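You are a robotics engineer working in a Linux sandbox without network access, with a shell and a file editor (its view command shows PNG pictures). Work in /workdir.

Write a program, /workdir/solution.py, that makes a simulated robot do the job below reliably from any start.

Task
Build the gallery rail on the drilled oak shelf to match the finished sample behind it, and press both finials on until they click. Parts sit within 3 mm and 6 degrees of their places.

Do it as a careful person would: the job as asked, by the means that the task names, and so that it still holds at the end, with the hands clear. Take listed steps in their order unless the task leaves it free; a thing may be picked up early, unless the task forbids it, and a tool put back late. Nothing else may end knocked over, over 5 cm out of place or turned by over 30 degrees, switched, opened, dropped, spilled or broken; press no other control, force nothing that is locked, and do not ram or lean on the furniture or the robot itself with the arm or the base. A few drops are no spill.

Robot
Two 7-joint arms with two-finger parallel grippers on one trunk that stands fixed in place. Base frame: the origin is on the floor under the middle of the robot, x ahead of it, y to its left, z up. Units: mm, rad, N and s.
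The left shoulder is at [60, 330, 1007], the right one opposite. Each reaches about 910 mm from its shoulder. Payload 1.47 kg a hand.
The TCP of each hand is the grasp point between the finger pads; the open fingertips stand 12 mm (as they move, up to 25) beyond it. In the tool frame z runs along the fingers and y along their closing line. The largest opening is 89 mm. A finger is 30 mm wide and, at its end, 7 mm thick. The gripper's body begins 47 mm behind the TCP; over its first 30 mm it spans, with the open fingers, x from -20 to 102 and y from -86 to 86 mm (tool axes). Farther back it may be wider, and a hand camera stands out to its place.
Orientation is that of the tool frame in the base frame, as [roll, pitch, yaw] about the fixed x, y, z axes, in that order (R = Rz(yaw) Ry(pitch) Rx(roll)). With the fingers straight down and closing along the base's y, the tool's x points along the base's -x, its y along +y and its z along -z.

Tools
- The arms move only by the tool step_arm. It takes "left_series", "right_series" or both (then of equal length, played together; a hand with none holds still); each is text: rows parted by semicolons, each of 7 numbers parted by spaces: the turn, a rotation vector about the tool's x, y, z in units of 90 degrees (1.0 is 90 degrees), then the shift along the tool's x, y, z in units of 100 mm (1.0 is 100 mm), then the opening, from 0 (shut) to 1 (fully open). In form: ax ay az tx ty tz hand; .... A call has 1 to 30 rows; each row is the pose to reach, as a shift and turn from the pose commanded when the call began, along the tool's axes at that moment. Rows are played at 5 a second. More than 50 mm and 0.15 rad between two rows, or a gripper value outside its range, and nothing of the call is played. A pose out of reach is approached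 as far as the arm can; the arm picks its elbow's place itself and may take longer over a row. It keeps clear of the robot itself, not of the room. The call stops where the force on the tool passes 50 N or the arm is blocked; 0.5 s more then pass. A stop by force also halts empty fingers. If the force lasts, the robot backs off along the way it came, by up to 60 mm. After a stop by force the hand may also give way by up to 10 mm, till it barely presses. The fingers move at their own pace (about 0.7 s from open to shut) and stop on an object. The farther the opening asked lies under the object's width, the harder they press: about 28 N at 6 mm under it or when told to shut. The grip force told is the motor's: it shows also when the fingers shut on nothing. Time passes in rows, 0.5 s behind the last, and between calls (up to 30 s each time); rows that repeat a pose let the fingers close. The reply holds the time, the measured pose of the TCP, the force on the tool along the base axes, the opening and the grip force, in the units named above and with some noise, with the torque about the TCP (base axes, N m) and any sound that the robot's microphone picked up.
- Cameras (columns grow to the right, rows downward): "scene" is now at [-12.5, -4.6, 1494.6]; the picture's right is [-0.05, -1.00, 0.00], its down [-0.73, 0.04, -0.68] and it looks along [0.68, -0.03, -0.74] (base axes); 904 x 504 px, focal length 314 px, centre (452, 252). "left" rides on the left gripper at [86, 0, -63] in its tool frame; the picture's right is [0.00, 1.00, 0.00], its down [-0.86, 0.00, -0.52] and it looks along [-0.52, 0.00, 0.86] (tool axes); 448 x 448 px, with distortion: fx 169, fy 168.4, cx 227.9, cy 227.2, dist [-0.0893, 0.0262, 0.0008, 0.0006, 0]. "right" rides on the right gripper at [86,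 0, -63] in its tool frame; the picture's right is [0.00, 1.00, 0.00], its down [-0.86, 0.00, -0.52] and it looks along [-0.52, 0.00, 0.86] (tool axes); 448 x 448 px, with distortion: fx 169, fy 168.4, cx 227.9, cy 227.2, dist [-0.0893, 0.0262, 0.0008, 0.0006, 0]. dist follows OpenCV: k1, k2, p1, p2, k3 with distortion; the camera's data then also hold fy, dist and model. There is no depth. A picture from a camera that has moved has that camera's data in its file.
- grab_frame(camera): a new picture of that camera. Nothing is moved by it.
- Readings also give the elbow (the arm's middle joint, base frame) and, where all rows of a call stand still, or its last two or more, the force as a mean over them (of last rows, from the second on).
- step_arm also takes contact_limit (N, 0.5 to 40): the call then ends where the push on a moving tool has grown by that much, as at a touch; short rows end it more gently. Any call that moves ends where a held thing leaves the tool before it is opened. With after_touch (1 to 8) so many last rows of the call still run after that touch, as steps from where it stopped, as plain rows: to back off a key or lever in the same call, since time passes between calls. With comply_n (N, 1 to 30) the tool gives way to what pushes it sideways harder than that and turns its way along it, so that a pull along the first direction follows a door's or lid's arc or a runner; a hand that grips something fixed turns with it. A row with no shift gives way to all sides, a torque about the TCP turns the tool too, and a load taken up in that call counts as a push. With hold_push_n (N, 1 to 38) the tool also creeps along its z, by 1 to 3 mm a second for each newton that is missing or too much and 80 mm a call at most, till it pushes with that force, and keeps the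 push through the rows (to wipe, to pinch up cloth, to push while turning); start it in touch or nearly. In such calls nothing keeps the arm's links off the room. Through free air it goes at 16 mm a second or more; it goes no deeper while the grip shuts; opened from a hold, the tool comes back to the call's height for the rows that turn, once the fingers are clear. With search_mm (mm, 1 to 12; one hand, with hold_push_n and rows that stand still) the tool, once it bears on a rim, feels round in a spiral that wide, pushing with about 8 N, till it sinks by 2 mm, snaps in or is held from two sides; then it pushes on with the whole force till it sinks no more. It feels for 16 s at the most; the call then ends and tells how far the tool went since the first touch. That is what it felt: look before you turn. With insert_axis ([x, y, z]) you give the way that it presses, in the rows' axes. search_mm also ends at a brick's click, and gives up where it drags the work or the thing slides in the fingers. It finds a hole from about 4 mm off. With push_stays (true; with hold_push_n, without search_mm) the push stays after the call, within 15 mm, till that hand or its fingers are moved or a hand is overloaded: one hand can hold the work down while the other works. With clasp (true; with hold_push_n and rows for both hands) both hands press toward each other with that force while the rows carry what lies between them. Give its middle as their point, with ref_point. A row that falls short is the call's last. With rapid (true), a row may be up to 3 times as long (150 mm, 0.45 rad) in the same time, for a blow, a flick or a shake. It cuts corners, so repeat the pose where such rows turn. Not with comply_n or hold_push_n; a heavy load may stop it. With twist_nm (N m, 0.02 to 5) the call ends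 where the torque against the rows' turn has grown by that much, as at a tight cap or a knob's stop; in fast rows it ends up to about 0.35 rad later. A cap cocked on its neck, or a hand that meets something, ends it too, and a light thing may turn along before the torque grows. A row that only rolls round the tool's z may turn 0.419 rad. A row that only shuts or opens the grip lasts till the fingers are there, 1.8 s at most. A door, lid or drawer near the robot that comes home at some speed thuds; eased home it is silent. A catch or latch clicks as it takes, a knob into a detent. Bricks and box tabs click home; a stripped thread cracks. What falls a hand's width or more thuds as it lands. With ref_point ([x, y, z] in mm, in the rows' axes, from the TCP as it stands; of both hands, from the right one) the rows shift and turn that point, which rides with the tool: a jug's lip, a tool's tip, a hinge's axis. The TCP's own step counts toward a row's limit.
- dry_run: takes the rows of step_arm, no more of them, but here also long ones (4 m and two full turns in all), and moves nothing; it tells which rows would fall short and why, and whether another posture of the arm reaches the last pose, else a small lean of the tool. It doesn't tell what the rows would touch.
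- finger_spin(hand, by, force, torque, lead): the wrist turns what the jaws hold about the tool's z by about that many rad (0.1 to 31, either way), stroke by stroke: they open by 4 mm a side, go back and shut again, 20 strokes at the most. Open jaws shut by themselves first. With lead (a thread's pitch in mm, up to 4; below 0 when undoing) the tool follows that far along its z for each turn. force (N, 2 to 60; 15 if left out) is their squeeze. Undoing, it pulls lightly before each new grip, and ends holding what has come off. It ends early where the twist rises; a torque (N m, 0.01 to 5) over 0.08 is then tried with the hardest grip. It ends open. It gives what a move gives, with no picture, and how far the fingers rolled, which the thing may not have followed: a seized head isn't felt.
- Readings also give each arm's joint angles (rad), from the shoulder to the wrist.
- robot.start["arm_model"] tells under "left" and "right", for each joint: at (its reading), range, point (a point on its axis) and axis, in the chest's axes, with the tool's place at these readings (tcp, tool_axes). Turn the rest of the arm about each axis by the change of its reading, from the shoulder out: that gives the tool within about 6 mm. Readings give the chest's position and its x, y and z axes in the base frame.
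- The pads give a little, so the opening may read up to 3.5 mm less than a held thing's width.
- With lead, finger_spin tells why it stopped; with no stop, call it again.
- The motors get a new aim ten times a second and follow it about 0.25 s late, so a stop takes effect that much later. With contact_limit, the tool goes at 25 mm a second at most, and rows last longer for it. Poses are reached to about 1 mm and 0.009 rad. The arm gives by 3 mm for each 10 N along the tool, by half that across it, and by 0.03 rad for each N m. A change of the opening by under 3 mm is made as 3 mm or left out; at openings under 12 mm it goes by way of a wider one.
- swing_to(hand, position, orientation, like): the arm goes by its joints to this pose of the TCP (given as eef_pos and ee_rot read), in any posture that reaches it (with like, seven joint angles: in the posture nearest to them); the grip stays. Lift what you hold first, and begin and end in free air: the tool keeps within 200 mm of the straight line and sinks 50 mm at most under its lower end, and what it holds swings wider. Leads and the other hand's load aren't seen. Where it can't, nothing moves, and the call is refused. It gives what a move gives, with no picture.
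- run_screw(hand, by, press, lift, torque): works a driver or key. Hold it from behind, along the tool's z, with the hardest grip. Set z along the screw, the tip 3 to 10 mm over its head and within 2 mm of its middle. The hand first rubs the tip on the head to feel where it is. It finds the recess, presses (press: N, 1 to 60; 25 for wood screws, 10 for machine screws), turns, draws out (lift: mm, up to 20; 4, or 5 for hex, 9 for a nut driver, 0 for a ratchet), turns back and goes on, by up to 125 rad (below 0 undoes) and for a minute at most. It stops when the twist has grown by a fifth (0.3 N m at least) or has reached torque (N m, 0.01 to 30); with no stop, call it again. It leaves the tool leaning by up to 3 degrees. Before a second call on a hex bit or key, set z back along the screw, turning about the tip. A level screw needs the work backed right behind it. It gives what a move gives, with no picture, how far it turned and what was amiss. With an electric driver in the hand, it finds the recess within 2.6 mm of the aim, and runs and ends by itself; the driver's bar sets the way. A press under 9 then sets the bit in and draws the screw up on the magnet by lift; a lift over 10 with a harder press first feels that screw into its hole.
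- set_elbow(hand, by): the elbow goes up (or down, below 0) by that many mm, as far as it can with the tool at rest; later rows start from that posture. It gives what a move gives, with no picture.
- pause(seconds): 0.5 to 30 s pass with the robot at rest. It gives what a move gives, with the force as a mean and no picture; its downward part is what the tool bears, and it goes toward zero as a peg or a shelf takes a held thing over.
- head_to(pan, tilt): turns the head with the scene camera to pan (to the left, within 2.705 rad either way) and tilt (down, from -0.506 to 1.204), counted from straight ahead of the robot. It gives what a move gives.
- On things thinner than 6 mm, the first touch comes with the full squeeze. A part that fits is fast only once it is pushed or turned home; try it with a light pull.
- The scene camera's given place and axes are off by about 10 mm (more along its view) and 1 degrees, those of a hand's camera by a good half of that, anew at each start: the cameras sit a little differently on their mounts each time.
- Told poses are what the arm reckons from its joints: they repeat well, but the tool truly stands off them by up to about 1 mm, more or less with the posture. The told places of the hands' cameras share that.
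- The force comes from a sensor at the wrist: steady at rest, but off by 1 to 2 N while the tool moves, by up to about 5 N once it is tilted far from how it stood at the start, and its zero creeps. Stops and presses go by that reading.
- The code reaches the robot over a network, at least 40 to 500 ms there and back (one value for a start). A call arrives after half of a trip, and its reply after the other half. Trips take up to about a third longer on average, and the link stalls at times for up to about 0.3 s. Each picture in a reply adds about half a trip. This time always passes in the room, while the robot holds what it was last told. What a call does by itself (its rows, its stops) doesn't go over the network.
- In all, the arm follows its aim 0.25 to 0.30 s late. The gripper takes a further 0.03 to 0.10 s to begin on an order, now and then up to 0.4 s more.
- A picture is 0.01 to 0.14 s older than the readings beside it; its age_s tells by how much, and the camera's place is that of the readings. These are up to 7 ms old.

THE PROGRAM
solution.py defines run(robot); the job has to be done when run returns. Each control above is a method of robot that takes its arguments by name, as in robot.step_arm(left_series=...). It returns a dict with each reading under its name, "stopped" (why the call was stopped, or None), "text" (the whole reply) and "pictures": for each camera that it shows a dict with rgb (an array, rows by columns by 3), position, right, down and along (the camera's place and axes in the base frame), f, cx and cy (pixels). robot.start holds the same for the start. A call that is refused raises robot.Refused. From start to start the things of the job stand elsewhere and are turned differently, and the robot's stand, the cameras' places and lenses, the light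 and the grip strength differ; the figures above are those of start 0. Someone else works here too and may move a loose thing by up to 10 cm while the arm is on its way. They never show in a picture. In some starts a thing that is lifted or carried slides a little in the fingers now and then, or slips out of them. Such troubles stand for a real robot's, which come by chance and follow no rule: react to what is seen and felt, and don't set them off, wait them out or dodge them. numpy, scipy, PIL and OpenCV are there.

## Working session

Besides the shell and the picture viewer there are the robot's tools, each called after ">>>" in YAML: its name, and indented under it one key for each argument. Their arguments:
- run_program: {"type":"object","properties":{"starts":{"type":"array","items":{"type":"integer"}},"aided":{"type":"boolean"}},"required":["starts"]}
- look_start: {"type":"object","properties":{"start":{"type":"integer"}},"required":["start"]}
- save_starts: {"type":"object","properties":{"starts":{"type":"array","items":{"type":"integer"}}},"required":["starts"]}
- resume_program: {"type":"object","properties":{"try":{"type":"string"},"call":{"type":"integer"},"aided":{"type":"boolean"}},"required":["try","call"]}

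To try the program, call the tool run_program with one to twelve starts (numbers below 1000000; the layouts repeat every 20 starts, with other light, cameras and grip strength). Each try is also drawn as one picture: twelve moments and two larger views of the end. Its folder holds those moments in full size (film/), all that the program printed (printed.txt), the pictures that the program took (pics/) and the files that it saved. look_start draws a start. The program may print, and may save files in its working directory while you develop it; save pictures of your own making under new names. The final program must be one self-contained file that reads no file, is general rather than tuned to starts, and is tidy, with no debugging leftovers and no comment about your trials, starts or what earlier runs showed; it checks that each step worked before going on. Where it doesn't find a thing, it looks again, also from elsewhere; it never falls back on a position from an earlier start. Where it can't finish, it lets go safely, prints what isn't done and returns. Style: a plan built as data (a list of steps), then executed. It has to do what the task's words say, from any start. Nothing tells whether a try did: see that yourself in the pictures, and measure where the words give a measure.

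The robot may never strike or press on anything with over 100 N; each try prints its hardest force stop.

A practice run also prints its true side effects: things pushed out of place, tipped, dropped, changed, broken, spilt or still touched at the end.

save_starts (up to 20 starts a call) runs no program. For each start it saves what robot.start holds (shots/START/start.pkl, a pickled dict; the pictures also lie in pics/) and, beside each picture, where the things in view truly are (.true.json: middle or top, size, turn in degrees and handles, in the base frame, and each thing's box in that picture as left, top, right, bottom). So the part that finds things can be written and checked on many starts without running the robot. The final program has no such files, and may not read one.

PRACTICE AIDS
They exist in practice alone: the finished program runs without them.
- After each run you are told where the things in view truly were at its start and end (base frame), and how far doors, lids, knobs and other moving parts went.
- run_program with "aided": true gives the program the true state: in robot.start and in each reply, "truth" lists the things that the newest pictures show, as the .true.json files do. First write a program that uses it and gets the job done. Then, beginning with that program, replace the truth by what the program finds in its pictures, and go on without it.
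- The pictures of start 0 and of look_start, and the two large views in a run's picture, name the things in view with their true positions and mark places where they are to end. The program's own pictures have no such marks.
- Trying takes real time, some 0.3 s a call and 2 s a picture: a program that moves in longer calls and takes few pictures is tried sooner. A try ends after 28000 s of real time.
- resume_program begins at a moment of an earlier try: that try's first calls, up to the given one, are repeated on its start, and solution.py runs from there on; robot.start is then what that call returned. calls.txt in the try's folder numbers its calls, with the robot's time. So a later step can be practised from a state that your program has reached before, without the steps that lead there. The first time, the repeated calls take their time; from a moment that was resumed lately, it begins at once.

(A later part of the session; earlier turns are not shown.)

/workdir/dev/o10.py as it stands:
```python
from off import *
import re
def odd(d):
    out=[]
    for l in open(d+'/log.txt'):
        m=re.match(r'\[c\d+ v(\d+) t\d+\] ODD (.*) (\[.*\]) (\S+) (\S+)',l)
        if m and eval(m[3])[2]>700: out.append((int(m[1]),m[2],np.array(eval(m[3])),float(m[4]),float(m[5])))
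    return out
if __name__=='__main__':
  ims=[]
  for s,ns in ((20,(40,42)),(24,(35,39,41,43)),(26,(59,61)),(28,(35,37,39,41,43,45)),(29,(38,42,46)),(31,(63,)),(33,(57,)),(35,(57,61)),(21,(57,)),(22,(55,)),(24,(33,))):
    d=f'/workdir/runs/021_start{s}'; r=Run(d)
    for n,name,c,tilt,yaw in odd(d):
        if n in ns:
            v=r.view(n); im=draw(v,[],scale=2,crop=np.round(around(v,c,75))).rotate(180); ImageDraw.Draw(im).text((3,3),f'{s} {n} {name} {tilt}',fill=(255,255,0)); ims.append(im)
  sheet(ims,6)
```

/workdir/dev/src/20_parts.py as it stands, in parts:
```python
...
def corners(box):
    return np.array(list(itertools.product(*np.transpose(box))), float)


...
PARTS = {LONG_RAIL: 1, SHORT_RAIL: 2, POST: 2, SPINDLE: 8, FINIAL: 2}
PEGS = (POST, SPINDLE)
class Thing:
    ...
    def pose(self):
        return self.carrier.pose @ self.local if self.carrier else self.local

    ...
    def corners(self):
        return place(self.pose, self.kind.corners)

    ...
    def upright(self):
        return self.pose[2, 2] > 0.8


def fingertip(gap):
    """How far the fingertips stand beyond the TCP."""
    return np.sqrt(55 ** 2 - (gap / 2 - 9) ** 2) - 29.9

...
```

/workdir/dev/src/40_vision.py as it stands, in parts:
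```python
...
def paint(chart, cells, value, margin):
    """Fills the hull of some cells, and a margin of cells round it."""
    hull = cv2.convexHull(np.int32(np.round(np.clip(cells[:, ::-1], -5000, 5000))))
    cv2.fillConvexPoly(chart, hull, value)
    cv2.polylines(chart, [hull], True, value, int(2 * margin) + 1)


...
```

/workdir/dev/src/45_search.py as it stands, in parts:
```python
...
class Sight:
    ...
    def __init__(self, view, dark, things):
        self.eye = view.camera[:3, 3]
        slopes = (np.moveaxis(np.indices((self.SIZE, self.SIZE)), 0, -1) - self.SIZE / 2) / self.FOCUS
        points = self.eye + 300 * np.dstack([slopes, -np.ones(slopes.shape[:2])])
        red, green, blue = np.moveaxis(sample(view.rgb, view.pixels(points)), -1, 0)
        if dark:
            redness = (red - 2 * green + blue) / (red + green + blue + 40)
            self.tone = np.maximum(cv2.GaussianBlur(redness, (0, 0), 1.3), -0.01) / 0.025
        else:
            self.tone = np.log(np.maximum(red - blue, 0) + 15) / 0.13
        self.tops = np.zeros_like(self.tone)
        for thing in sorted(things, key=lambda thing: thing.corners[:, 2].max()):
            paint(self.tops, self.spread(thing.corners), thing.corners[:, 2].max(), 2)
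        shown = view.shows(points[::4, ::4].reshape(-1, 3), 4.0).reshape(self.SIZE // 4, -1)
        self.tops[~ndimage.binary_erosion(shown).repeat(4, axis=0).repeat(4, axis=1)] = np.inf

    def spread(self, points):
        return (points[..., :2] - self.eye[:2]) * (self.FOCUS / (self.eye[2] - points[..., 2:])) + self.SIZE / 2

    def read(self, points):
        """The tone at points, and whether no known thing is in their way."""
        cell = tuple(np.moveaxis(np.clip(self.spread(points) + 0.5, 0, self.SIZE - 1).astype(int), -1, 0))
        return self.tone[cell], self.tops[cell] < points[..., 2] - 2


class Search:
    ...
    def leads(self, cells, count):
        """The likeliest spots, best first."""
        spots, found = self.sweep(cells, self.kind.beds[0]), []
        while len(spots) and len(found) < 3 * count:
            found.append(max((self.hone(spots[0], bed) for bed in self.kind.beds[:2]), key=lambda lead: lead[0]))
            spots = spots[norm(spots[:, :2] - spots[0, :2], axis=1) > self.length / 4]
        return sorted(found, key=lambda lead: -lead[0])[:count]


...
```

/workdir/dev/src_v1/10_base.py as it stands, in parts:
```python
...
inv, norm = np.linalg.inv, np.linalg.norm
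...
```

View /workdir/start0/pics/000_scene.png

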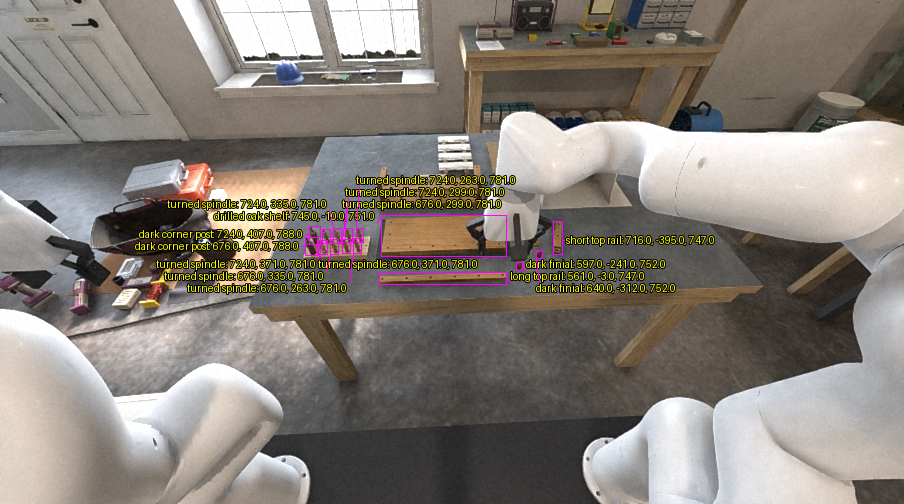

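```bash
cd /workdir; ls; for s in 20 21 22 24 26 28 29 31 33 35; do echo == $s; grep -h "ODD\|TROUBLE" runs/021_start$s/log.txt | cut -c1-130; done
```

```text
dev
pics
runs
shots
solution.py
start0
== 20
[c106 v19 t184] TROUBLE the post slipped out of the fingers
[c117 v20 t204] TROUBLE the spindle slipped out of the fingers
[c128 v21 t222] TROUBLE the spindle slipped out of the fingers
[c137 v22 t235] TROUBLE the fingers met something above the spindle
[c141 v23 t242] TROUBLE the rack is not where it was
[c154 v24 t264] TROUBLE the short rail slipped out of the fingers
[c167 v26 t284] TROUBLE the finial slipped out of the fingers
[c189 v34 t313] ODD turned spindle [676.0, 335.0, 781.0] 0 -138.00
[c195 v36 t322] ODD turned spindle [580.0, 183.0, 748.0] 90 180.00
[c199 v38 t326] ODD dark corner post [676.0, 407.0, 788.0] 0 -75.00
[c203 v40 t331] ODD short top rail [756.0, -159.0, 768.0] 0 -82.00
[c209 v42 t340] ODD dark finial [681.0, -191.0, 773.0] 0 -106.00
== 21
[c262 v28 t437] TROUBLE the spindle slipped out of the fingers
[c381 v41 t635] TROUBLE the short rail slipped out of the fingers
[c392 v42 t656] TROUBLE the short rail slipped out of the fingers
[c406 v43 t681] TROUBLE the long rail slipped out of the fingers
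[c420 v44 t705] TROUBLE the finial slipped out of the fingers
[c431 v45 t726] TROUBLE the finial slipped out of the fingers
[c453 v53 t759] ODD turned spindle [599.0, 222.0, 748.0] 90 16.00
[c459 v55 t768] ODD short top rail [749.0, -149.0, 747.0] 0 -87.00
[c465 v57 t778] ODD short top rail [670.0, -179.0, 747.0] 180 43.00
[c469 v59 t783] ODD long top rail [580.0, 52.0, 747.0] 0 -88.00
[c475 v61 t792] ODD dark finial [666.0, -140.0, 749.0] 88 132.00
[c481 v63 t801] ODD dark finial [461.0, 146.0, 9.0] 89 160.00
== 22
[c393 v43 t675] TROUBLE the short rail slipped out of the fingers
[c407 v44 t704] TROUBLE the short rail slipped out of the fingers
[c418 v45 t725] TROUBLE the long rail slipped out of the fingers
[c431 v46 t749] TROUBLE the finial slipped out of the fingers
[c435 v47 t756] TROUBLE the finial is not where it was
[c457 v55 t793] ODD short top rail [667.0, -179.0, 747.0] 180 57.00
[c461 v57 t798] ODD short top rail [718.0, -240.0, 747.0] 0 -91.00
[c465 v59 t804] ODD long top rail [592.0, 157.0, 747.0] 0 -98.00
[c471 v61 t815] ODD dark finial [583.0, -106.0, 749.0] 88 124.00
[c477 v63 t825] ODD dark finial [645.0, -366.0, 749.0] 88 57.00
== 24
[c98 v19 t159] TROUBLE the post slipped out of the fingers
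[c109 v20 t176] TROUBLE the spindle slipped out of the fingers
[c120 v21 t192] TROUBLE the spindle slipped out of the fingers
[c131 v22 t210] TROUBLE the spindle slipped out of the fingers
[c142 v23 t229] TROUBLE the post slipped out of the fingers
[c156 v24 t251] TROUBLE the short rail slipped out of the fingers
[c167 v25 t268] TROUBLE the finial slipped out of the fingers
[c189 v33 t295] ODD turned spindle [641.0, 170.0, 748.0] 90 111.00
[c195 v35 t303] ODD turned spindle [705.0, 286.0, 773.0] 69 50.00
[c199 v37 t306] ODD turned spindle [600.0, 95.0, 748.0] 90 3.00
[c203 v39 t311] ODD dark corner post [709.0, 314.0, 768.0] 90 -135.00
[c207 v41 t314] ODD dark corner post [758.0, 151.0, 752.0] 90 -87.00
[c211 v43 t319] ODD short top rail [723.0, -290.0, 760.0] 165 50.00
[c217 v45 t327] ODD dark finial [580.0, -432.0, 749.0] 88 97.00
== 26
[c160 v25 t245] TROUBLE the spindle slipped out of the fingers
[c227 v34 t342] TROUBLE the spindle slipped out of the fingers
[c332 v44 t485] TROUBLE the fingers did not close on the short rail
[c336 v45 t491] TROUBLE the short rail is not where it was
[c350 v46 t513] TROUBLE the long rail slipped out of the fingers
[c365 v48 t536] TROUBLE the finial slipped out of the fingers
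[c378 v49 t559] TROUBLE the finial slipped out of the fingers
[c398 v57 t586] ODD turned spindle [599.0, 167.0, 748.0] 90 -178.00
[c404 v59 t594] ODD turned spindle [706.0, 258.0, 765.0] 97 26.00
[c408 v61 t598] ODD dark corner post [617.0, -126.0, 755.0] 83 -93.00
[c414 v63 t606] ODD short top rail [740.0, -275.0, 747.0] 0 -99.00
[c418 v65 t611] ODD long top rail [585.0, 17.0, 747.0] 0 -89.00
[c424 v67 t620] ODD dark finial [26.0, -374.0, 9.0] 88 -8.00
[c424 v67 t620] ODD dark finial [108.0, -541.0, 9.0] 89 142.00
== 28
[c91 v19 t148] TROUBLE the post slipped out of the fingers
[c102 v20 t166] TROUBLE the spindle slipped out of the fingers
[c115 v21 t184] TROUBLE the spindle slipped out of the fingers
[c126 v22 t200] TROUBLE the spindle slipped out of the fingers
[c137 v23 t218] TROUBLE the post slipped out of the fingers
[c151 v24 t241] TROUBLE the short rail slipped out of the fingers
[c163 v25 t258] TROUBLE the finial slipped out of the fingers
[c185 v33 t285] ODD turned spindle [617.0, 136.0, 748.0] 90 9.00
[c191 v35 t294] ODD turned spindle [699.0, 338.0, 777.0] 53 -74.00
[c195 v37 t298] ODD turned spindle [644.0, 207.0, 749.0] 97 155.00
[c199 v39 t302] ODD dark corner post [710.0, 360.0, 768.0] 90 -174.00
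[c203 v41 t306] ODD dark corner post [705.0, 158.0, 771.0] 90 177.00
[c207 v43 t310] ODD short top rail [756.0, -242.0, 748.0] 176 83.00
[c213 v45 t317] ODD dark finial [676.0, -220.0, 756.0] 51 -126.00
== 29
[c171 v25 t293] TROUBLE the spindle slipped out of the fingers
[c182 v26 t312] TROUBLE the spindle slipped out of the fingers
[c193 v27 t332] TROUBLE the spindle slipped out of the fingers
[c205 v28 t354] TROUBLE the post slipped out of the fingers
[c219 v29 t379] TROUBLE the short rail slipped out of the fingers
[c230 v30 t398] TROUBLE the finial slipped out of the fingers
[c252 v38 t428] ODD turned spindle [680.0, 21.0, 768.0] 90 179.00
[c258 v40 t439] ODD turned spindle [624.0, 16.0, 748.0] 90 172.00
[c262 v42 t443] ODD turned spindle [698.0, 213.0, 764.0] 90 -179.00
[c266 v44 t447] ODD dark corner post [554.0, 147.0, 750.0] 90 -92.00
[c270 v46 t452] ODD short top rail [667.0, -284.0, 752.0] 72 -44.00
[c276 v48 t459] ODD dark finial [683.0, -190.0, 835.0] 0 -52.00
== 31
[c395 v46 t734] TROUBLE the short rail slipped out of the fingers
[c408 v47 t762] TROUBLE the long rail slipped out of the fingers
[c421 v48 t786] TROUBLE the finial slipped out of the fingers
[c432 v49 t807] TROUBLE the finial slipped out of the fingers
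[c454 v57 t844] ODD long top rail [548.0, -17.0, 747.0] 0 -85.00
[c458 v59 t850] ODD dark finial [625.0, -180.0, 749.0] 88 -145.00
[c462 v61 t856] ODD dark finial [588.0, -168.0, 749.0] 88 103.00
[c466 v63 t861] ODD short top rail [749.0, -10.0, 768.0] 0 -91.00
== 33
[c42 v13 t91] TROUBLE the spindle slipped out of the fingers
[c195 v26 t362] TROUBLE the spindle slipped out of the fingers
[c336 v42 t614] TROUBLE the short rail slipped out of the fingers
[c347 v43 t637] TROUBLE the long rail slipped out of the fingers
[c353 v44 t650] TROUBLE the finial is not where it was
[c357 v45 t656] TROUBLE the finial is not where it was
[c377 v53 t690] ODD turned spindle [608.0, 271.0, 748.0] 90 -2.00
[c383 v55 t699] ODD turned spindle [610.0, 94.0, 748.0] 90 -14.00
[c387 v57 t705] ODD short top rail [744.0, -260.0, 750.0] 90 -122.00
[c393 v59 t715] ODD long top rail [574.0, 68.0, 747.0] 0 -95.00
[c399 v61 t726] ODD dark finial [610.0, -205.0, 752.0] 0 -118.00
== 35
[c43 v15 t85] TROUBLE the shelf is not where it was
[c352 v46 t578] TROUBLE the short rail slipped out of the fingers
[c365 v47 t602] TROUBLE the long rail slipped out of the fingers
[c376 v48 t624] TROUBLE the finial slipped out of the fingers
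[c389 v49 t648] TROUBLE the finial slipped out of the fingers
[c411 v57 t678] ODD turned spindle [739.0, 49.0, 769.0] 90 107.00
[c417 v59 t689] ODD short top rail [718.0, -171.0, 750.0] 90 -98.00
[c423 v61 t699] ODD long top rail [547.0, 91.0, 750.0] 90 -101.00
[c429 v63 t708] ODD dark finial [640.0, -135.0, 749.0] 88 91.00
[c435 v65 t717] ODD dark finial [673.0, -309.0, 749.0] 88 165.00
```

```bash
cd /workdir; cat runs/017_start1/log.txt | head -120 | cut -c1-220
```

```text
[c8 v2 t13] shelf [740.01  93.27 761.08  -0.06  -0.26  -0.64] 0.98
[c16 v6 t26] calibrated left [745.09  90.3  760.16  -0.01   0.05   0.07] 0.93 [ 93.72   2.69 -61.09 -24.59 -24.56  86.77]
[c22 v8 t34] shelf [740.46  94.35 767.11  -0.23   0.26  -0.11] 0.99
[c30 v12 t49] calibrated right [745.04  89.92 761.58  -0.1   -0.08   0.12] 0.95 [ 85.67   5.27 -57.61 -24.13 -24.12  87.49]
[c30 v12 t49] rack [700.18 435.82 756.92  -0.01  -0.     0.14] 0.96
[c30 v12 t49] peg light [ 98.83 110.78 101.91  83.55  48.03  71.62  80.95  79.03  76.7   49.44]
[c30 v12 t49] found? long rail 0.79 [581.92  51.59 739.34  -0.03   0.04  91.83] 0.98
[c30 v12 t49] found? short rail 0.95 [ 771.4  -195.68  738.88    0.     -0.05    3.96] 0.97
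[c30 v12 t49] found? short rail 0.80 [885.95 -68.45 739.29  -0.     0.    92.68] 0.12
[c30 v12 t49] found? short rail 0.77 [ 750.81 -282.11  738.82   -0.01   -0.03  -13.26] 0.97
[c30 v12 t49] found? finial 1.00 [ 566.92 -199.09  739.73   -0.01    0.01    0.96] 0.98
[c30 v12 t49] found? finial 1.00 [ 597.01 -252.53  748.2   -19.95   86.36   20.66] 0.95
[c30 v12 t49] ===== stand a spindle [  60. -180.    0.]
[c30 v12 t49] route 1.52 left spindle [724.36 363.89 779.94] [70.14 41.   -0.01] grip [ -5.63 -15.45  51.9 ] -> [805.34 -89.63 783.13] [-9.93 40.95 -0.01] final
[c34 v13 t61] refresh rack [-0.1  -0.19  0.01  0.    0.   -0.19] 0.97
[c39 v13 t68] gripped 12.80 [-0.2  0.2  0. ] [ 0.58  0.01 -0.62  0.03  0.08 -0.12]
[c42 v14 t73] in hand [ 0.18 -0.19  0.16  0.02  0.12  0.02] 0.63 at [-48. -60.   0.]
[c42 v14 t73] in hand [ 1.57 -0.13  0.91  0.02 -4.87  0.01] 0.90 at [-48. -60.   0.]
[c44 v15 t75] refresh shelf [ 1.14  0.14  0.    0.   -0.   -0.03] 0.99
[c48 v15 t83]    sink -9.80 [-0.3  0.9  3. ] [0.02, 0.04, 0.01]
[c48 v15 t83] flat at 9.58
[c54 v15 t90]    sink -4.20 [-1.   0.6  3. ] [0.04, 0.03, 0.01]
[c57 v15 t93]    sink -4.30 [-1.3  0.5  2.8] [0.01, -0.01, 0.01]
[c60 v15 t96]    sink -4.40 [-1.2  0.5  2.9] [0.04, -0.03, 0.03]
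[c63 v15 t100]    sink -5.20 [-1.7  0.   2.5] [0.03, 0.02, 0.03]
[c66 v15 t104]    sink -8.10 [-0.4 -0.2  0.1] [-0.02, 0.01, 0.0]
[c68 v15 t107]    sink -10.20 [-1.   0.3  2.4] [0.02, -0.01, 0.03]
[c71 v15 t110]    sink -10.30 [ 2.1 -0.1  2.9] [-0.02, -0.03, 0.02]
[c74 v15 t113]    sink -10.40 [-0.5  0.4  3.4] [0.05, 0.05, 0.04]
[c74 v15 t113] put [0. 0.] from [ 0.4   0.01 13.96  0.01  0.02  0.1 ] to [-1.12 -2.96  3.6   0.12 -0.02  0.1 ] 12.40
[c76 v15 t116] ===== stand a spindle [   0. -180.    0.]
[c76 v15 t116] route 0.48 left spindle [724.05 399.61 779.94] [69.95 27.   -0.01] grip [ -3.9  -10.7   55.31] -> [746.37 -89.57 783.18] [-29.96  26.95  -0.01] final
[c78 v16 t120] refresh rack [ 0.17  0.3   0.02 -0.    0.    0.01] 0.96
[c83 v16 t128] gripped 12.80 [-0.4  0.2  0. ] [-0.1   0.18  0.26 -0.28 -0.02 -0.04]
[c86 v17 t133] in hand [-0.18 -0.2  -0.1   0.21 -0.35  0.11] 0.78 at [-48. -72.   0.]
[c86 v17 t133] in hand [-0.16 -0.21 -0.1   0.21 -0.63  0.11] 0.81 at [-48. -72.   0.]
[c88 v18 t135] refresh shelf [-0.42 -0.61  0.01 -0.    0.   -0.02] 0.95
[c92 v18 t142]    sink -11.30 [-0.9  0.4  2.8] [0.06, 0.05, 0.02]
[c95 v18 t145]    sink -11.20 [-0.7  0.1  2.5] [0.07, 0.01, 0.03]
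[c95 v18 t145] flat at 9.77
[c103 v18 t154]    sink -5.40 [-0.8  1.   2.6] [0.04, 0.03, 0.01]
[c106 v18 t159]    sink -14.40 [-0.7  0.3  2.9] [0.06, 0.03, 0.01]
[c106 v18 t159] put [0. 0.] from [-0.17  0.14 14.2   0.35 -0.04 -0.17] to [-0.73 -0.75 -0.2   0.35 -0.04 -0.06] 12.80
[c108 v18 t161] ===== stand a post [ -62. -180.    0.]
[c108 v18 t161] route 0.27 left post [676.3  507.95 786.93] [59.96 12.   -0.01] grip [-2.62 -4.53 48.54] -> [683.89 -90.2  790.25] [-29.98  11.95  -0.01] final
[c110 v19 t166] refresh rack [-0.19 -0.62  0.    0.    0.    0.22] 0.97
[c114 v19 t172] gripped 19.20 [-0.6  0.1  0.1] [ 0.08  0.19  0.71 -0.   -0.2   0.2 ]
[c117 v20 t177] in hand [ 0.3  -0.09  0.68  0.26 -0.64  0.06] 0.82 at [-12.   0.   0.]
[c117 v20 t177] in hand [ 0.89 -0.07  0.38  0.3  -1.38  0.07] 0.81 at [-12.   0.   0.]
[c119 v21 t179] refresh shelf [-0.53  0.51  0.04  0.    0.    0.06] 0.95
[c123 v21 t186]    sink -11.20 [-0.7  0.4  3.3] [0.04, 0.01, -0.01]
[c123 v21 t186] flat at 8.59
[c128 v21 t192]    sink -5.10 [-0.9  0.8  2.8] [0.04, 0.0, 0.0]
[c131 v21 t195]    sink -7.50 [ 0.7  0.1 -0.2] [-0.03, -0.04, -0.01]
[c134 v21 t198]    sink -8.00 [-2.  -0.2  1.4] [0.06, 0.1, -0.01]
[c137 v21 t202]    sink -14.10 [-0.9  0.7  2.9] [0.05, -0.04, 0.0]
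[c140 v21 t205]    sink -14.00 [ 1.9 -0.3  3. ] [0.0, -0.09, 0.01]
[c143 v21 t208]    sink -14.00 [-0.5  0.9  3.2] [0.04, -0.04, 0.01]
[c143 v21 t208] put [0. 0.] from [-0.14  0.09 13.99 -0.02 -0.01  0.1 ] to [-0.86 -0.78  0.1   0.   -0.09  0.03] 19.20
[c145 v21 t211] ===== stand a spindle [ -62. -108.    0.]
[c145 v21 t211] route 0.09 left spindle [724.06 435.39 779.96] [50.19 12.   -0.01] grip [-3.36 -4.   57.49] -> [683.44 -17.75 783.28] [-29.93  11.95  -0.01] final
[c147 v22 t215] refresh rack [-0.2  -0.01  0.03 -0.    0.   -0.21] 0.97
[c152 v22 t222] gripped 12.80 [-0.4  0.   0.5] [-0.08  0.77 -0.34 -0.    0.03 -0.04]
[c155 v23 t227] in hand [ 0.04  0.04  0.04 -0.01  0.07 -0.  ] 0.74 at [12.  0.  0.]
[c155 v23 t227] in hand [-0.11  0.01 -0.02 -0.02  0.45 -0.  ] 0.74 at [12.  0.  0.]
[c157 v24 t228] refresh shelf [-0.02 -0.51  0.03 -0.01  0.   -0.02] 0.94
[c161 v24 t235]    sink -10.70 [-0.6  0.7  3.2] [0.04, -0.07, 0.01]
[c161 v24 t235] flat at 9.13
[c173 v24 t248]    sink -7.20 [0.7 1.5 0.2] [0.02, -0.13, 0.0]
[c176 v24 t252]    sink -13.50 [-1.3  1.   3.4] [0.0, -0.05, 0.0]
[c179 v24 t255]    sink -13.40 [-1.2  0.7  4. ] [-0.02, -0.07, 0.0]
[c182 v24 t259]    sink -13.60 [0.6 0.3 3.4] [0.0, -0.1, 0.01]
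[c182 v24 t259] put [0. 0.] from [-0.15 -0.19 13.7   0.08 -0.01  0.12] to [-1.98 -0.63  0.02  0.29 -0.11  0.14] 12.40
[c184 v24 t262] ===== stand a spindle [-62. -36.   0.]
[c184 v24 t262] route 0.12 left spindle [675.83 363.31 780.01] [49.97 12.   -0.01] grip [-3.36 -4.   57.49] -> [683.32  53.77 783.31] [-19.95  11.94  -0.02] final
[c186 v25 t267] refresh rack [ 0.26  0.04 -0.02 -0.   -0.    0.05] 0.97
[c190 v25 t272] gripped 12.80 [-0.8  0.3  0.3] [-0.04  0.8  -0.64 -0.19  0.09  0.01]
[c193 v26 t277] in hand [-0.16  0.2  -0.1  -0.02 -0.16 -0.  ] 0.36 at [24.  0.  0.]
[c193 v26 t277] in hand [-0.16  0.24  0.14 -0.02 -1.1  -0.01] 0.32 at [24.  0.  0.]
[c195 v27 t279] refresh shelf [-0.05  0.32 -0.05 -0.01  0.    0.05] 0.96
[c199 v27 t285]    sink -10.20 [-0.9  0.9  3.2] [-0.05, -0.09, 0.0]
[c202 v27 t288]    sink -10.10 [-1.   0.7  3.4] [-0.02, -0.1, 0.0]
[c205 v27 t291]    sink -10.30 [-0.8  0.2  3.4] [0.02, -0.07, 0.01]
[c205 v27 t291] flat at 9.22
[c214 v27 t303]    sink -13.50 [-0.5 -0.1  3.5] [0.02, -0.01, 0.0]
[c214 v27 t303] put [0. 0.] from [-0.03 -0.27 13.7   0.14 -0.1   0.14] to [-0.87  0.06  0.2   0.14 -0.1   0.14] 12.40
[c216 v27 t305] ===== stand a spindle [-62.  36.   0.]
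[c216 v27 t305] route 0.10 left spindle [676.14 399.33 779.97] [50.03 12.   -0.02] grip [-3.36 -4.   57.49] -> [683.18 126.04 783.24] [-19.9   11.94  -0.03] final
[c218 v28 t309] refresh rack [ 0.    0.08  0.02 -0.    0.    0.05] 0.98
[c222 v28 t314] gripped 12.80 [-0.8  0.4  0.4] [-0.2   0.46  0.35  0.11 -0.26  0.01]
[c225 v29 t319] in hand [-0.22 -0.12 -0.16  0.03 -0.21  0.  ] 0.30 at [24.  0.  0.]
[c225 v29 t319] in hand [-0.11 -0.13  0.06  0.01 -0.98  0.  ] 0.32 at [24.  0.  0.]
[c227 v30 t320] refresh shelf [ 0.01  0.1  -0.04 -0.01  0.   -0.02] 0.98
[c231 v30 t329]    sink -9.20 [-0.9  0.5  3. ] [-0.04, -0.04, -0.02]
[c234 v30 t332]    sink -9.20 [-1.   0.3  3.5] [-0.02, -0.05, -0.01]
[c234 v30 t332] flat at 9.68
[c243 v30 t342]    sink -7.30 [0.  0.  0.3] [0.06, -0.06, 0.0]
[c245 v30 t346]    sink -14.00 [-1.1  0.5  3.3] [0.04, -0.03, 0.0]
[c248 v30 t349]    sink -14.00 [0.7 0.7 3.2] [0.02, -0.11, 0.0]
[c248 v30 t349] put [0. 0.] from [ 0.11 -0.36 13.91  0.16  0.18  0.09] to [-0.69 -0.77 -0.08  0.28  0.15 -0.01] 12.40
[c250 v30 t351] ===== stand a spindle [-62. 108.   0.]
[c250 v30 t351] route 0.09 left spindle [676.12 435.38 779.98] [50.08 12.   -0.02] grip [-3.36 -4.   57.49] -> [683.1  198.17 783.16] [-9.92 11.94 -0.03] final
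[c252 v31 t355] refresh rack [-0.09 -0.02  0.04 -0.    0.   -0.08] 0.98
[c256 v31 t360] gripped 12.80 [-0.7  0.   0.3] [-0.13  0.44 -0.21  0.12 -0.03 -0.06]
[c259 v32 t364] in hand [ 0.34 -0.11  0.48  0.14 -0.24  0.03] 0.93 at [12. 48.  0.]
[c259 v32 t364] in hand [ 0.54 -0.1   0.37  0.14 -0.37  0.03] 0.92 at [12. 48.  0.]
[c261 v33 t366] refresh shelf [ 0.06  0.37  0.01 -0.    0.   -0.04] 0.97
[c265 v33 t373]    sink -10.50 [-0.7  0.4  3. ] [-0.01, -0.04, -0.01]
[c265 v33 t373] flat at 9.27
[c270 v33 t381]    sink -13.30 [-1.2  1.1  3.1] [-0.01, -0.06, -0.01]
[c273 v33 t384]    sink -13.30 [-0.3  0.6  3.3] [-0.02, -0.02, -0.01]
[c273 v33 t384] put [0. 0.] from [-0.07 -0.05 13.5  -0.04 -0.14 -0.09] to [ 0.03  0.52  0.1   0.03 -0.05 -0.18] 12.40
[c275 v33 t386] ===== stand a spindle [ 60. 180.   0.]
[c275 v33 t386] route 0.00 left spindle [676.03 471.4  780.01] [10.01 12.   -0.02] grip [-5.13 -0.91 57.5 ] -> [805.17 270.68 782.99] [ 0.04 11.94 -0.03] final
[c277 v34 t389] refresh rack [ 0.   -0.11  0.05 -0.    0.    0.09] 0.98
[c282 v34 t395] gripped 12.80 [-0.8  0.   0. ] [-0.3  -0.2  -0.11 -0.11  0.32  0.18]
[c285 v35 t399] in hand [ 0.36 -0.49  0.46  0.13 -0.06  0.03] 0.95 at [-60.  36.   0.]
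[c285 v35 t399] in hand [ 0.86 -0.49  0.78  0.11 -0.96  0.03] 0.88 at [-60.  36.   0.]
[c287 v36 t401] refresh shelf [-1.05  0.09  0.01  0.    0.   -0.25] 0.97
[c291 v36 t409]    sink -10.70 [-0.7 -0.4  2.8] [0.05, -0.07, 0.02]
```

```bash
cd /workdir
python - <<'E'
import re
p='dev/src/45_search.py'; s=open(p).read()
s=s.replace("""            paint(self.tops, self.spread(thing.corners), thing.corners[:, 2].max(), 2)
""","""            bears = thing.kind not in PARTS or thing.pegged
            paint(self.tops, self.spread(thing.corners), thing.corners[:, 2].max() if bears else 1e4, 2)
""")
s=s.replace("""        return sorted(found, key=lambda lead: -lead[0])[:count]
""","""        found.sort(key=lambda lead: -lead[0])
        return [(score, spot) for i, (score, spot) in enumerate(found)
                if all(norm(spot[:2] - other[:2]) > 12 for _, other in found[:i])][:count]
""")
open(p,'w').write(s)
p='dev/src/20_parts.py'; s=open(p).read()
s=s.replace("""        return self.pose[2, 2] > 0.8
""","""        return self.pose[2, 2] > 0.8

    @property
    def pegged(self):
        return self.kind in PEGS and isinstance(self.carrier, Thing)
""")
open(p,'w').write(s)
E
cd dev; python o12.py 20 21 22 24 26 28 29 31 33 35 2>&1 | cut -c1-150
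```

```text
20 dark corner post 7308 6.3s [([676.0, 407.0, 788.0], 0.0)]
    0.34 [706.2 408.5 757.6   5.7   0. ] --- 30
    0.32 [680.3 424.9 756.   87.9 -32. ] --- 18
    0.31 [569.2  72.7 753.3 277.4   0. ] --- 351
20 dark finial 7308 2.6s [([681.0, -191.0, 773.0], 0.0)]
    0.84 [681.1 409.3 757.6  56.6   0. ] --- 600
    0.77 [ 679.7 -191.3  763.1   42.4  -16.1] OK 1.3
    0.33 [572.3 101.8 753.3  55.8   0. ] --- 312
20 short top rail 7308 4.2s [([756.0, -159.0, 768.0], 0.0)]
    0.96 [ 756.6 -157.7  760.8    9.     0. ] OK 1.4
    0.69 [ 743.1 -160.3  760.8    7.6    0. ] --- 13
    0.61 [748.  606.6 739.4 107.   -0.2] --- 766
20 turned spindle 7308 3.4s [([676.0, 335.0, 781.0], 0.0), ([580.0, 183.0, 748.0], 90.0)]
    0.68 [581.7 185.4 739.1  93.2   0. ] OK 2.9
    0.68 [756.7 610.1 739.2 106.    2.3] --- 287
    0.62 [761.9 587.6 739.1  96.6   0. ] --- 267
    0.60 [ 786.6 -154.2  765.5  177.5   -6.5] --- 395
21 dark finial 7388 2.8s [([666.0, -140.0, 749.0], 88.0)]
    0.69 [ 667.2 -140.6  740.6   41.5    0. ] OK 1.3
    0.36 [ 675.4 -101.2  762.    66.4    0. ] --- 40
    0.34 [690.5 267.4 762.   17.2   0. ] --- 408
21 long top rail 7388 5.8s [([580.0, 52.0, 747.0], 0.0)]
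    0.99 [582.3  51.6 740.6  91.7   0. ] OK 2.3
    0.81 [579.5 123.2 740.6  92.3   0. ] --- 71
    0.47 [ 856.2 -144.   740.6    1.     0. ] --- 339
21 short top rail 7388 5.4s [([749.0, -149.0, 747.0], 0.0), ([670.0, -179.0, 747.0], 180.0)]
    0.98 [ 750.5 -148.2  740.6    3.6    0. ] OK 1.6
    0.95 [ 669.5 -178.6  742.3  133.3   -1.4] OK 0.6
    0.80 [577.8 170.4 740.6  91.2   0. ] --- 361
    0.79 [582.7  29.  740.6  90.1   0. ] --- 226
21 turned spindle 7388 3.5s [([599.0, 222.0, 748.0], 90.0)]
    0.97 [599.7 222.9 740.6 104.4   0. ] OK 1.2
    0.71 [ 691.2 -198.4  740.6  122.2    0. ] --- 430
    0.65 [ 721.7 -151.4  740.7   14.4   -0.7] --- 393
22 dark finial 7698 3.4s [([583.0, -106.0, 749.0], 88.0), ([645.0, -366.0, 749.0], 88.0)]
    0.64 [ 645.1 -364.8  739.8   16.8    0. ] OK 1.2
    0.62 [ 583.9 -106.   740.2   47.4   -4.5] OK 0.9
    0.39 [675.3 -99.9 760.9 216.3   0. ] --- 92
    0.33 [678.1 275.5 761.2  64.2   0.4] --- 393
22 long top rail 7698 5.9s [([592.0, 157.0, 747.0], 0.0)]
    0.98 [592.1 157.1 739.8  82.2   0. ] OK 0.2
    0.83 [601.8 226.1 739.8  82.7   0. ] --- 70
    0.45 [ 764.2 -242.   739.8  146.9    0. ] --- 435
22 short top rail 7698 5.8s [([667.0, -179.0, 747.0], 180.0), ([718.0, -240.0, 747.0], 0.0)]
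    0.98 [ 718.6 -240.3  739.8   -0.5    0. ] OK 0.7
    0.94 [ 666.5 -177.4  740.8  148.6   -0.8] OK 1.7
    0.81 [589.3 134.3 739.8  81.7   0. ] --- 323
    0.81 [576.7  48.4 739.8  80.8   0. ] --- 245
24 dark corner post 7433 6.7s [([709.0, 314.0, 768.0], 90.0), ([758.0, 151.0, 752.0], 90.0)]
    0.59 [707.1 315.9 756.9 313.3   0. ] OK 2.7
    0.57 [756.7 148.9 750.5  10.7 -18.9] OK 2.5
    0.53 [698.2 325.9 756.9 133.4   0. ] --- 16
    0.33 [882.8 616.8 738.9 270.1   0. ] --- 349
24 dark finial 7433 2.7s [([580.0, -432.0, 749.0], 88.0)]
    0.81 [693.6 332.2 756.9 129.9   0. ] --- 773
    0.61 [ 581.5 -430.   739.     6.1   -1. ] OK 2.4
    0.56 [762.6 146.2 754.6 223.3  33.5] --- 606
24 short top rail 7433 4.6s [([723.0, -290.0, 760.0], 165.0)]
    0.76 [ 722.  -286.   751.7  142.5   10.6] OK 4.2
    0.60 [623.   42.6 752.2 107.3 -10. ] --- 347
    0.60 [664.9 283.2 756.9  90.2   0. ] --- 576
24 turned spindle 7433 4.0s [([641.0, 170.0, 748.0], 90.0), ([705.0, 286.0, 773.0], 69.0), ([600.0, 95.0, 748.0], 90.0)]
    0.97 [600.1  96.7 738.9  92.7   0. ] OK 1.7
    0.87 [639.  169.6 738.9  16.3   0.5] OK 2.0
    0.84 [782.1 581.5 738.9  94.1   0.6] --- 305
    0.73 [755.4 156.6 738.9   0.8   0. ] --- 115
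    0.67 [750.8 598.9 739.4 103.9   1.2] --- 316
26 dark corner post 7644 6.5s [([617.0, -126.0, 755.0], 83.0)]
    0.61 [ 614.6 -125.9  746.1  171.5   10.1] OK 2.4
    0.30 [ 686.9 -362.6  754.4  317.6    0. ] --- 247
    0.30 [ 667.9 -345.4  754.4  138.7    0. ] --- 225
26 long top rail 7644 5.8s [([585.0, 17.0, 747.0], 0.0)]
    0.98 [584.1  14.9 740.2  91.4   0. ] OK 2.3
    0.83 [582.7  87.2 740.2  91.3   0. ] --- 70
    0.78 [588.7   3.7 740.2  91.2   0. ] --- 14
26 short top rail 7644 4.5s [([740.0, -275.0, 747.0], 0.0)]
    0.88 [ 739.  -276.1  741.7  170.9   -1.2] OK 1.4
    0.81 [589.8 -28.8 740.2  90.7   0. ] --- 288
    0.80 [586.1 133.2 740.2  91.3   0. ] --- 436
26 turned spindle 7644 3.8s [([599.0, 167.0, 748.0], 90.0), ([706.0, 258.0, 765.0], 97.0)]
    0.92 [706.2 258.1 757.9  92.9  -7. ] OK 0.2
    0.91 [600.6 167.  742.3  91.8   1.6] OK 1.6
    0.70 [ 639.1 -129.7  751.6    0.4   28.2] --- 299
    0.66 [ 769.2 -280.2  745.5  159.5   -0.9] --- 479
28 dark corner post 7835 6.8s [([710.0, 360.0, 768.0], 90.0), ([705.0, 158.0, 771.0], 90.0)]
    0.79 [705.7 157.8 761.6 267.6   0. ] OK 0.7
    0.69 [706.3 171.  761.6  86.6   0. ] --- 13
    0.56 [709.6 360.  758.6 274.5   0. ] OK 0.4
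    0.49 [708.6 373.5 758.6  95.2   0. ] --- 14
28 dark finial 7835 2.6s [([676.0, -220.0, 756.0], 51.0)]
    0.74 [707.9 385.5 758.6 100.9   0. ] --- 606
    0.73 [707.7 182.2 761.8  84.4  -2.9] --- 403
    0.68 [ 673.7 -214.4  752.9  107.5   54.4] OK 6.1
28 short top rail 7835 4.2s [([756.0, -242.0, 748.0], 176.0)]
    0.95 [ 756.3 -243.3  742.1  172.7   -1.5] OK 1.3
    0.77 [ 769.8 -242.1  740.2  171.8    0. ] --- 14
    0.71 [ 735.7 -236.5  740.5  168.9    0.2] --- 21
28 turned spindle 7835 4.0s [([617.0, 136.0, 748.0], 90.0), ([699.0, 338.0, 777.0], 53.0), ([644.0, 207.0, 749.0], 97.0)]
    0.98 [617.5 137.9 740.2  99.1   0. ] OK 1.9
    0.90 [642.8 206.7 740.3  48.8   1.3] OK 1.2
    0.76 [631.7 191.4 740.3  50.5   1.5] --- 20
    0.73 [714.4 178.4 781.5 114.  -58.4] --- 76
    0.70 [ 786.7 -246.2  746.7  163.2   -1.1] --- 418
29 dark corner post 7676 6.3s [([554.0, 147.0, 750.0], 90.0)]
    0.49 [554.4 148.  741.5 179.8   0. ] OK 1.1
    0.30 [ 627.3 -144.2  755.7   99.8    0. ] --- 300
    0.30 [ 621.8 -118.5  755.7  283.4    0. ] --- 274
29 dark finial 7676 2.7s [([683.0, -190.0, 835.0], 0.0)]
    0.45 [541.1 149.4 742.   -0.4  -3.7] --- 368
    0.36 [583.7 148.4 741.7  -2.4  -2.8] --- 353
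    0.32 [ 682.5 -190.3  763.1  143.3    2.2] OK 0.6
29 short top rail 7676 4.3s [([667.0, -284.0, 752.0], 72.0)]
    0.97 [ 668.9 -288.9  741.5   48.5    0. ] OK 5.3
    0.56 [625.4 -26.1 750.2  84.1  -7. ] --- 261
    0.52 [ 627.3 -153.7  756.1   99.4   -0.4] --- 136
29 turned spindle 7676 4.0s [([680.0, 21.0, 768.0], 90.0), ([624.0, 16.0, 748.0], 90.0), ([698.0, 213.0, 764.0], 90.0)]
    0.96 [624.5  17.8 741.5  83.9   0. ] OK 1.9
    0.88 [699.6 212.8 760.4  91.3  -4. ] OK 1.7
    0.84 [ 640.1 -317.7  753.7   49.5    4.5] --- 334
    0.82 [544.3 148.3 747.4  -1.9   7.5] --- 154
    0.82 [ 651.5 -304.8  753.4   48.3    4.8] --- 322
31 dark finial 7126 3.2s [([625.0, -180.0, 749.0], 88.0), ([588.0, -168.0, 749.0], 88.0)]
    0.72 [ 586.3 -169.4  742.6   20.3   -9.2] OK 2.2
    0.69 [ 622.7 -178.1  741.8  119.7    2.2] OK 3.0
    0.36 [680.2 172.4 763.1 225.3   0. ] --- 353
    0.36 [ 677.2 -195.9  763.1  202.5    0. ] --- 55
31 long top rail 7126 5.1s [([548.0, -17.0, 747.0], 0.0)]
    0.99 [547.8 -18.1 741.7  94.8   0. ] OK 1.1
    0.82 [542.8  52.5 741.7  94.8   0. ] --- 70
    0.80 [555.5 -87.9 741.7  95.8   0. ] --- 71
31 short top rail 7126 4.3s [([749.0, -10.0, 768.0], 0.0)]
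    0.80 [537.1  99.8 741.7  94.1   0. ] --- 239
    0.80 [ 557.3 -127.7  741.7   92.4    0. ] --- 225
    0.79 [550.8 -55.6 741.7  92.4   0. ] --- 203
33 dark finial 7916 2.6s [([610.0, -205.0, 752.0], 0.0)]
    0.59 [ 609.  -207.2  743.4   60.4  -15.1] OK 2.4
    0.37 [683.6 224.8 762.   72.7   0. ] --- 436
    0.36 [ 674.8 -147.9  762.    35.2    0. ] --- 86
33 long top rail 7916 5.8s [([574.0, 68.0, 747.0], 0.0)]
    0.99 [574.7  67.4 740.7  84.9   0. ] OK 1.0
    0.82 [581.4 140.8 740.7  84.7   0. ] --- 73
    0.82 [570.   -3.1 740.7  85.6   0. ] --- 71
33 short top rail 7916 4.6s [([744.0, -260.0, 750.0], 90.0)]
    0.94 [ 746.9 -258.1  740.7  147.4    0. ] OK 3.5
    0.80 [584.3 188.3 740.7  84.4   0. ] --- 476
    0.80 [577.  101.  740.7  83.2   0. ] --- 398
33 turned spindle 7916 3.7s [([608.0, 271.0, 748.0], 90.0), ([610.0, 94.0, 748.0], 90.0)]
    0.98 [611.   94.9 740.7  74.3   0. ] OK 1.3
    0.95 [610.1 271.1 740.9  89.9  -2.3] OK 2.1
    0.82 [ 708.  -232.8  750.8  141.6   -6.2] --- 341
    0.63 [584.2 146.3 748.4  78.3  -4.4] --- 58
35 dark finial 7471 3.1s [([640.0, -135.0, 749.0], 88.0), ([673.0, -309.0, 749.0], 88.0)]
    0.75 [ 639.3 -134.5  740.1  176.9    4.3] OK 0.9
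    0.72 [ 672.7 -308.9  739.7   70.9    0. ] OK 0.3
    0.36 [683.9 274.2 760.8  27.9   0. ] --- 412
    0.31 [688.8 -93.2 760.8  69.6   0. ] --- 64
35 long top rail 7471 5.6s [([547.0, 91.0, 750.0], 90.0)]
    0.95 [545.8  92.8 739.7  79.2   0. ] OK 2.2
    0.49 [ 829.5 -188.6  739.7  170.8    0. ] --- 397
    0.47 [881.3 151.  739.7  83.7   0. ] --- 340
35 short top rail 7471 4.6s [([718.0, -171.0, 750.0], 90.0)]
    0.97 [526.  -23.3 739.7  81.2   0. ] --- 242
    0.96 [571.2 206.5 739.7  81.9   0. ] --- 405
    0.95 [556.7 129.2 739.7  81.4   0. ] --- 341
35 turned spindle 7471 3.5s [([739.0, 49.0, 769.0], 90.0)]
    0.81 [ 688.7 -164.   749.8  166.4    0.1] --- 219
    0.80 [516.4 -67.3 750.7  74.6   3. ] --- 251
    0.78 [555.  125.4 751.9  77.7   2.4] --- 199
```

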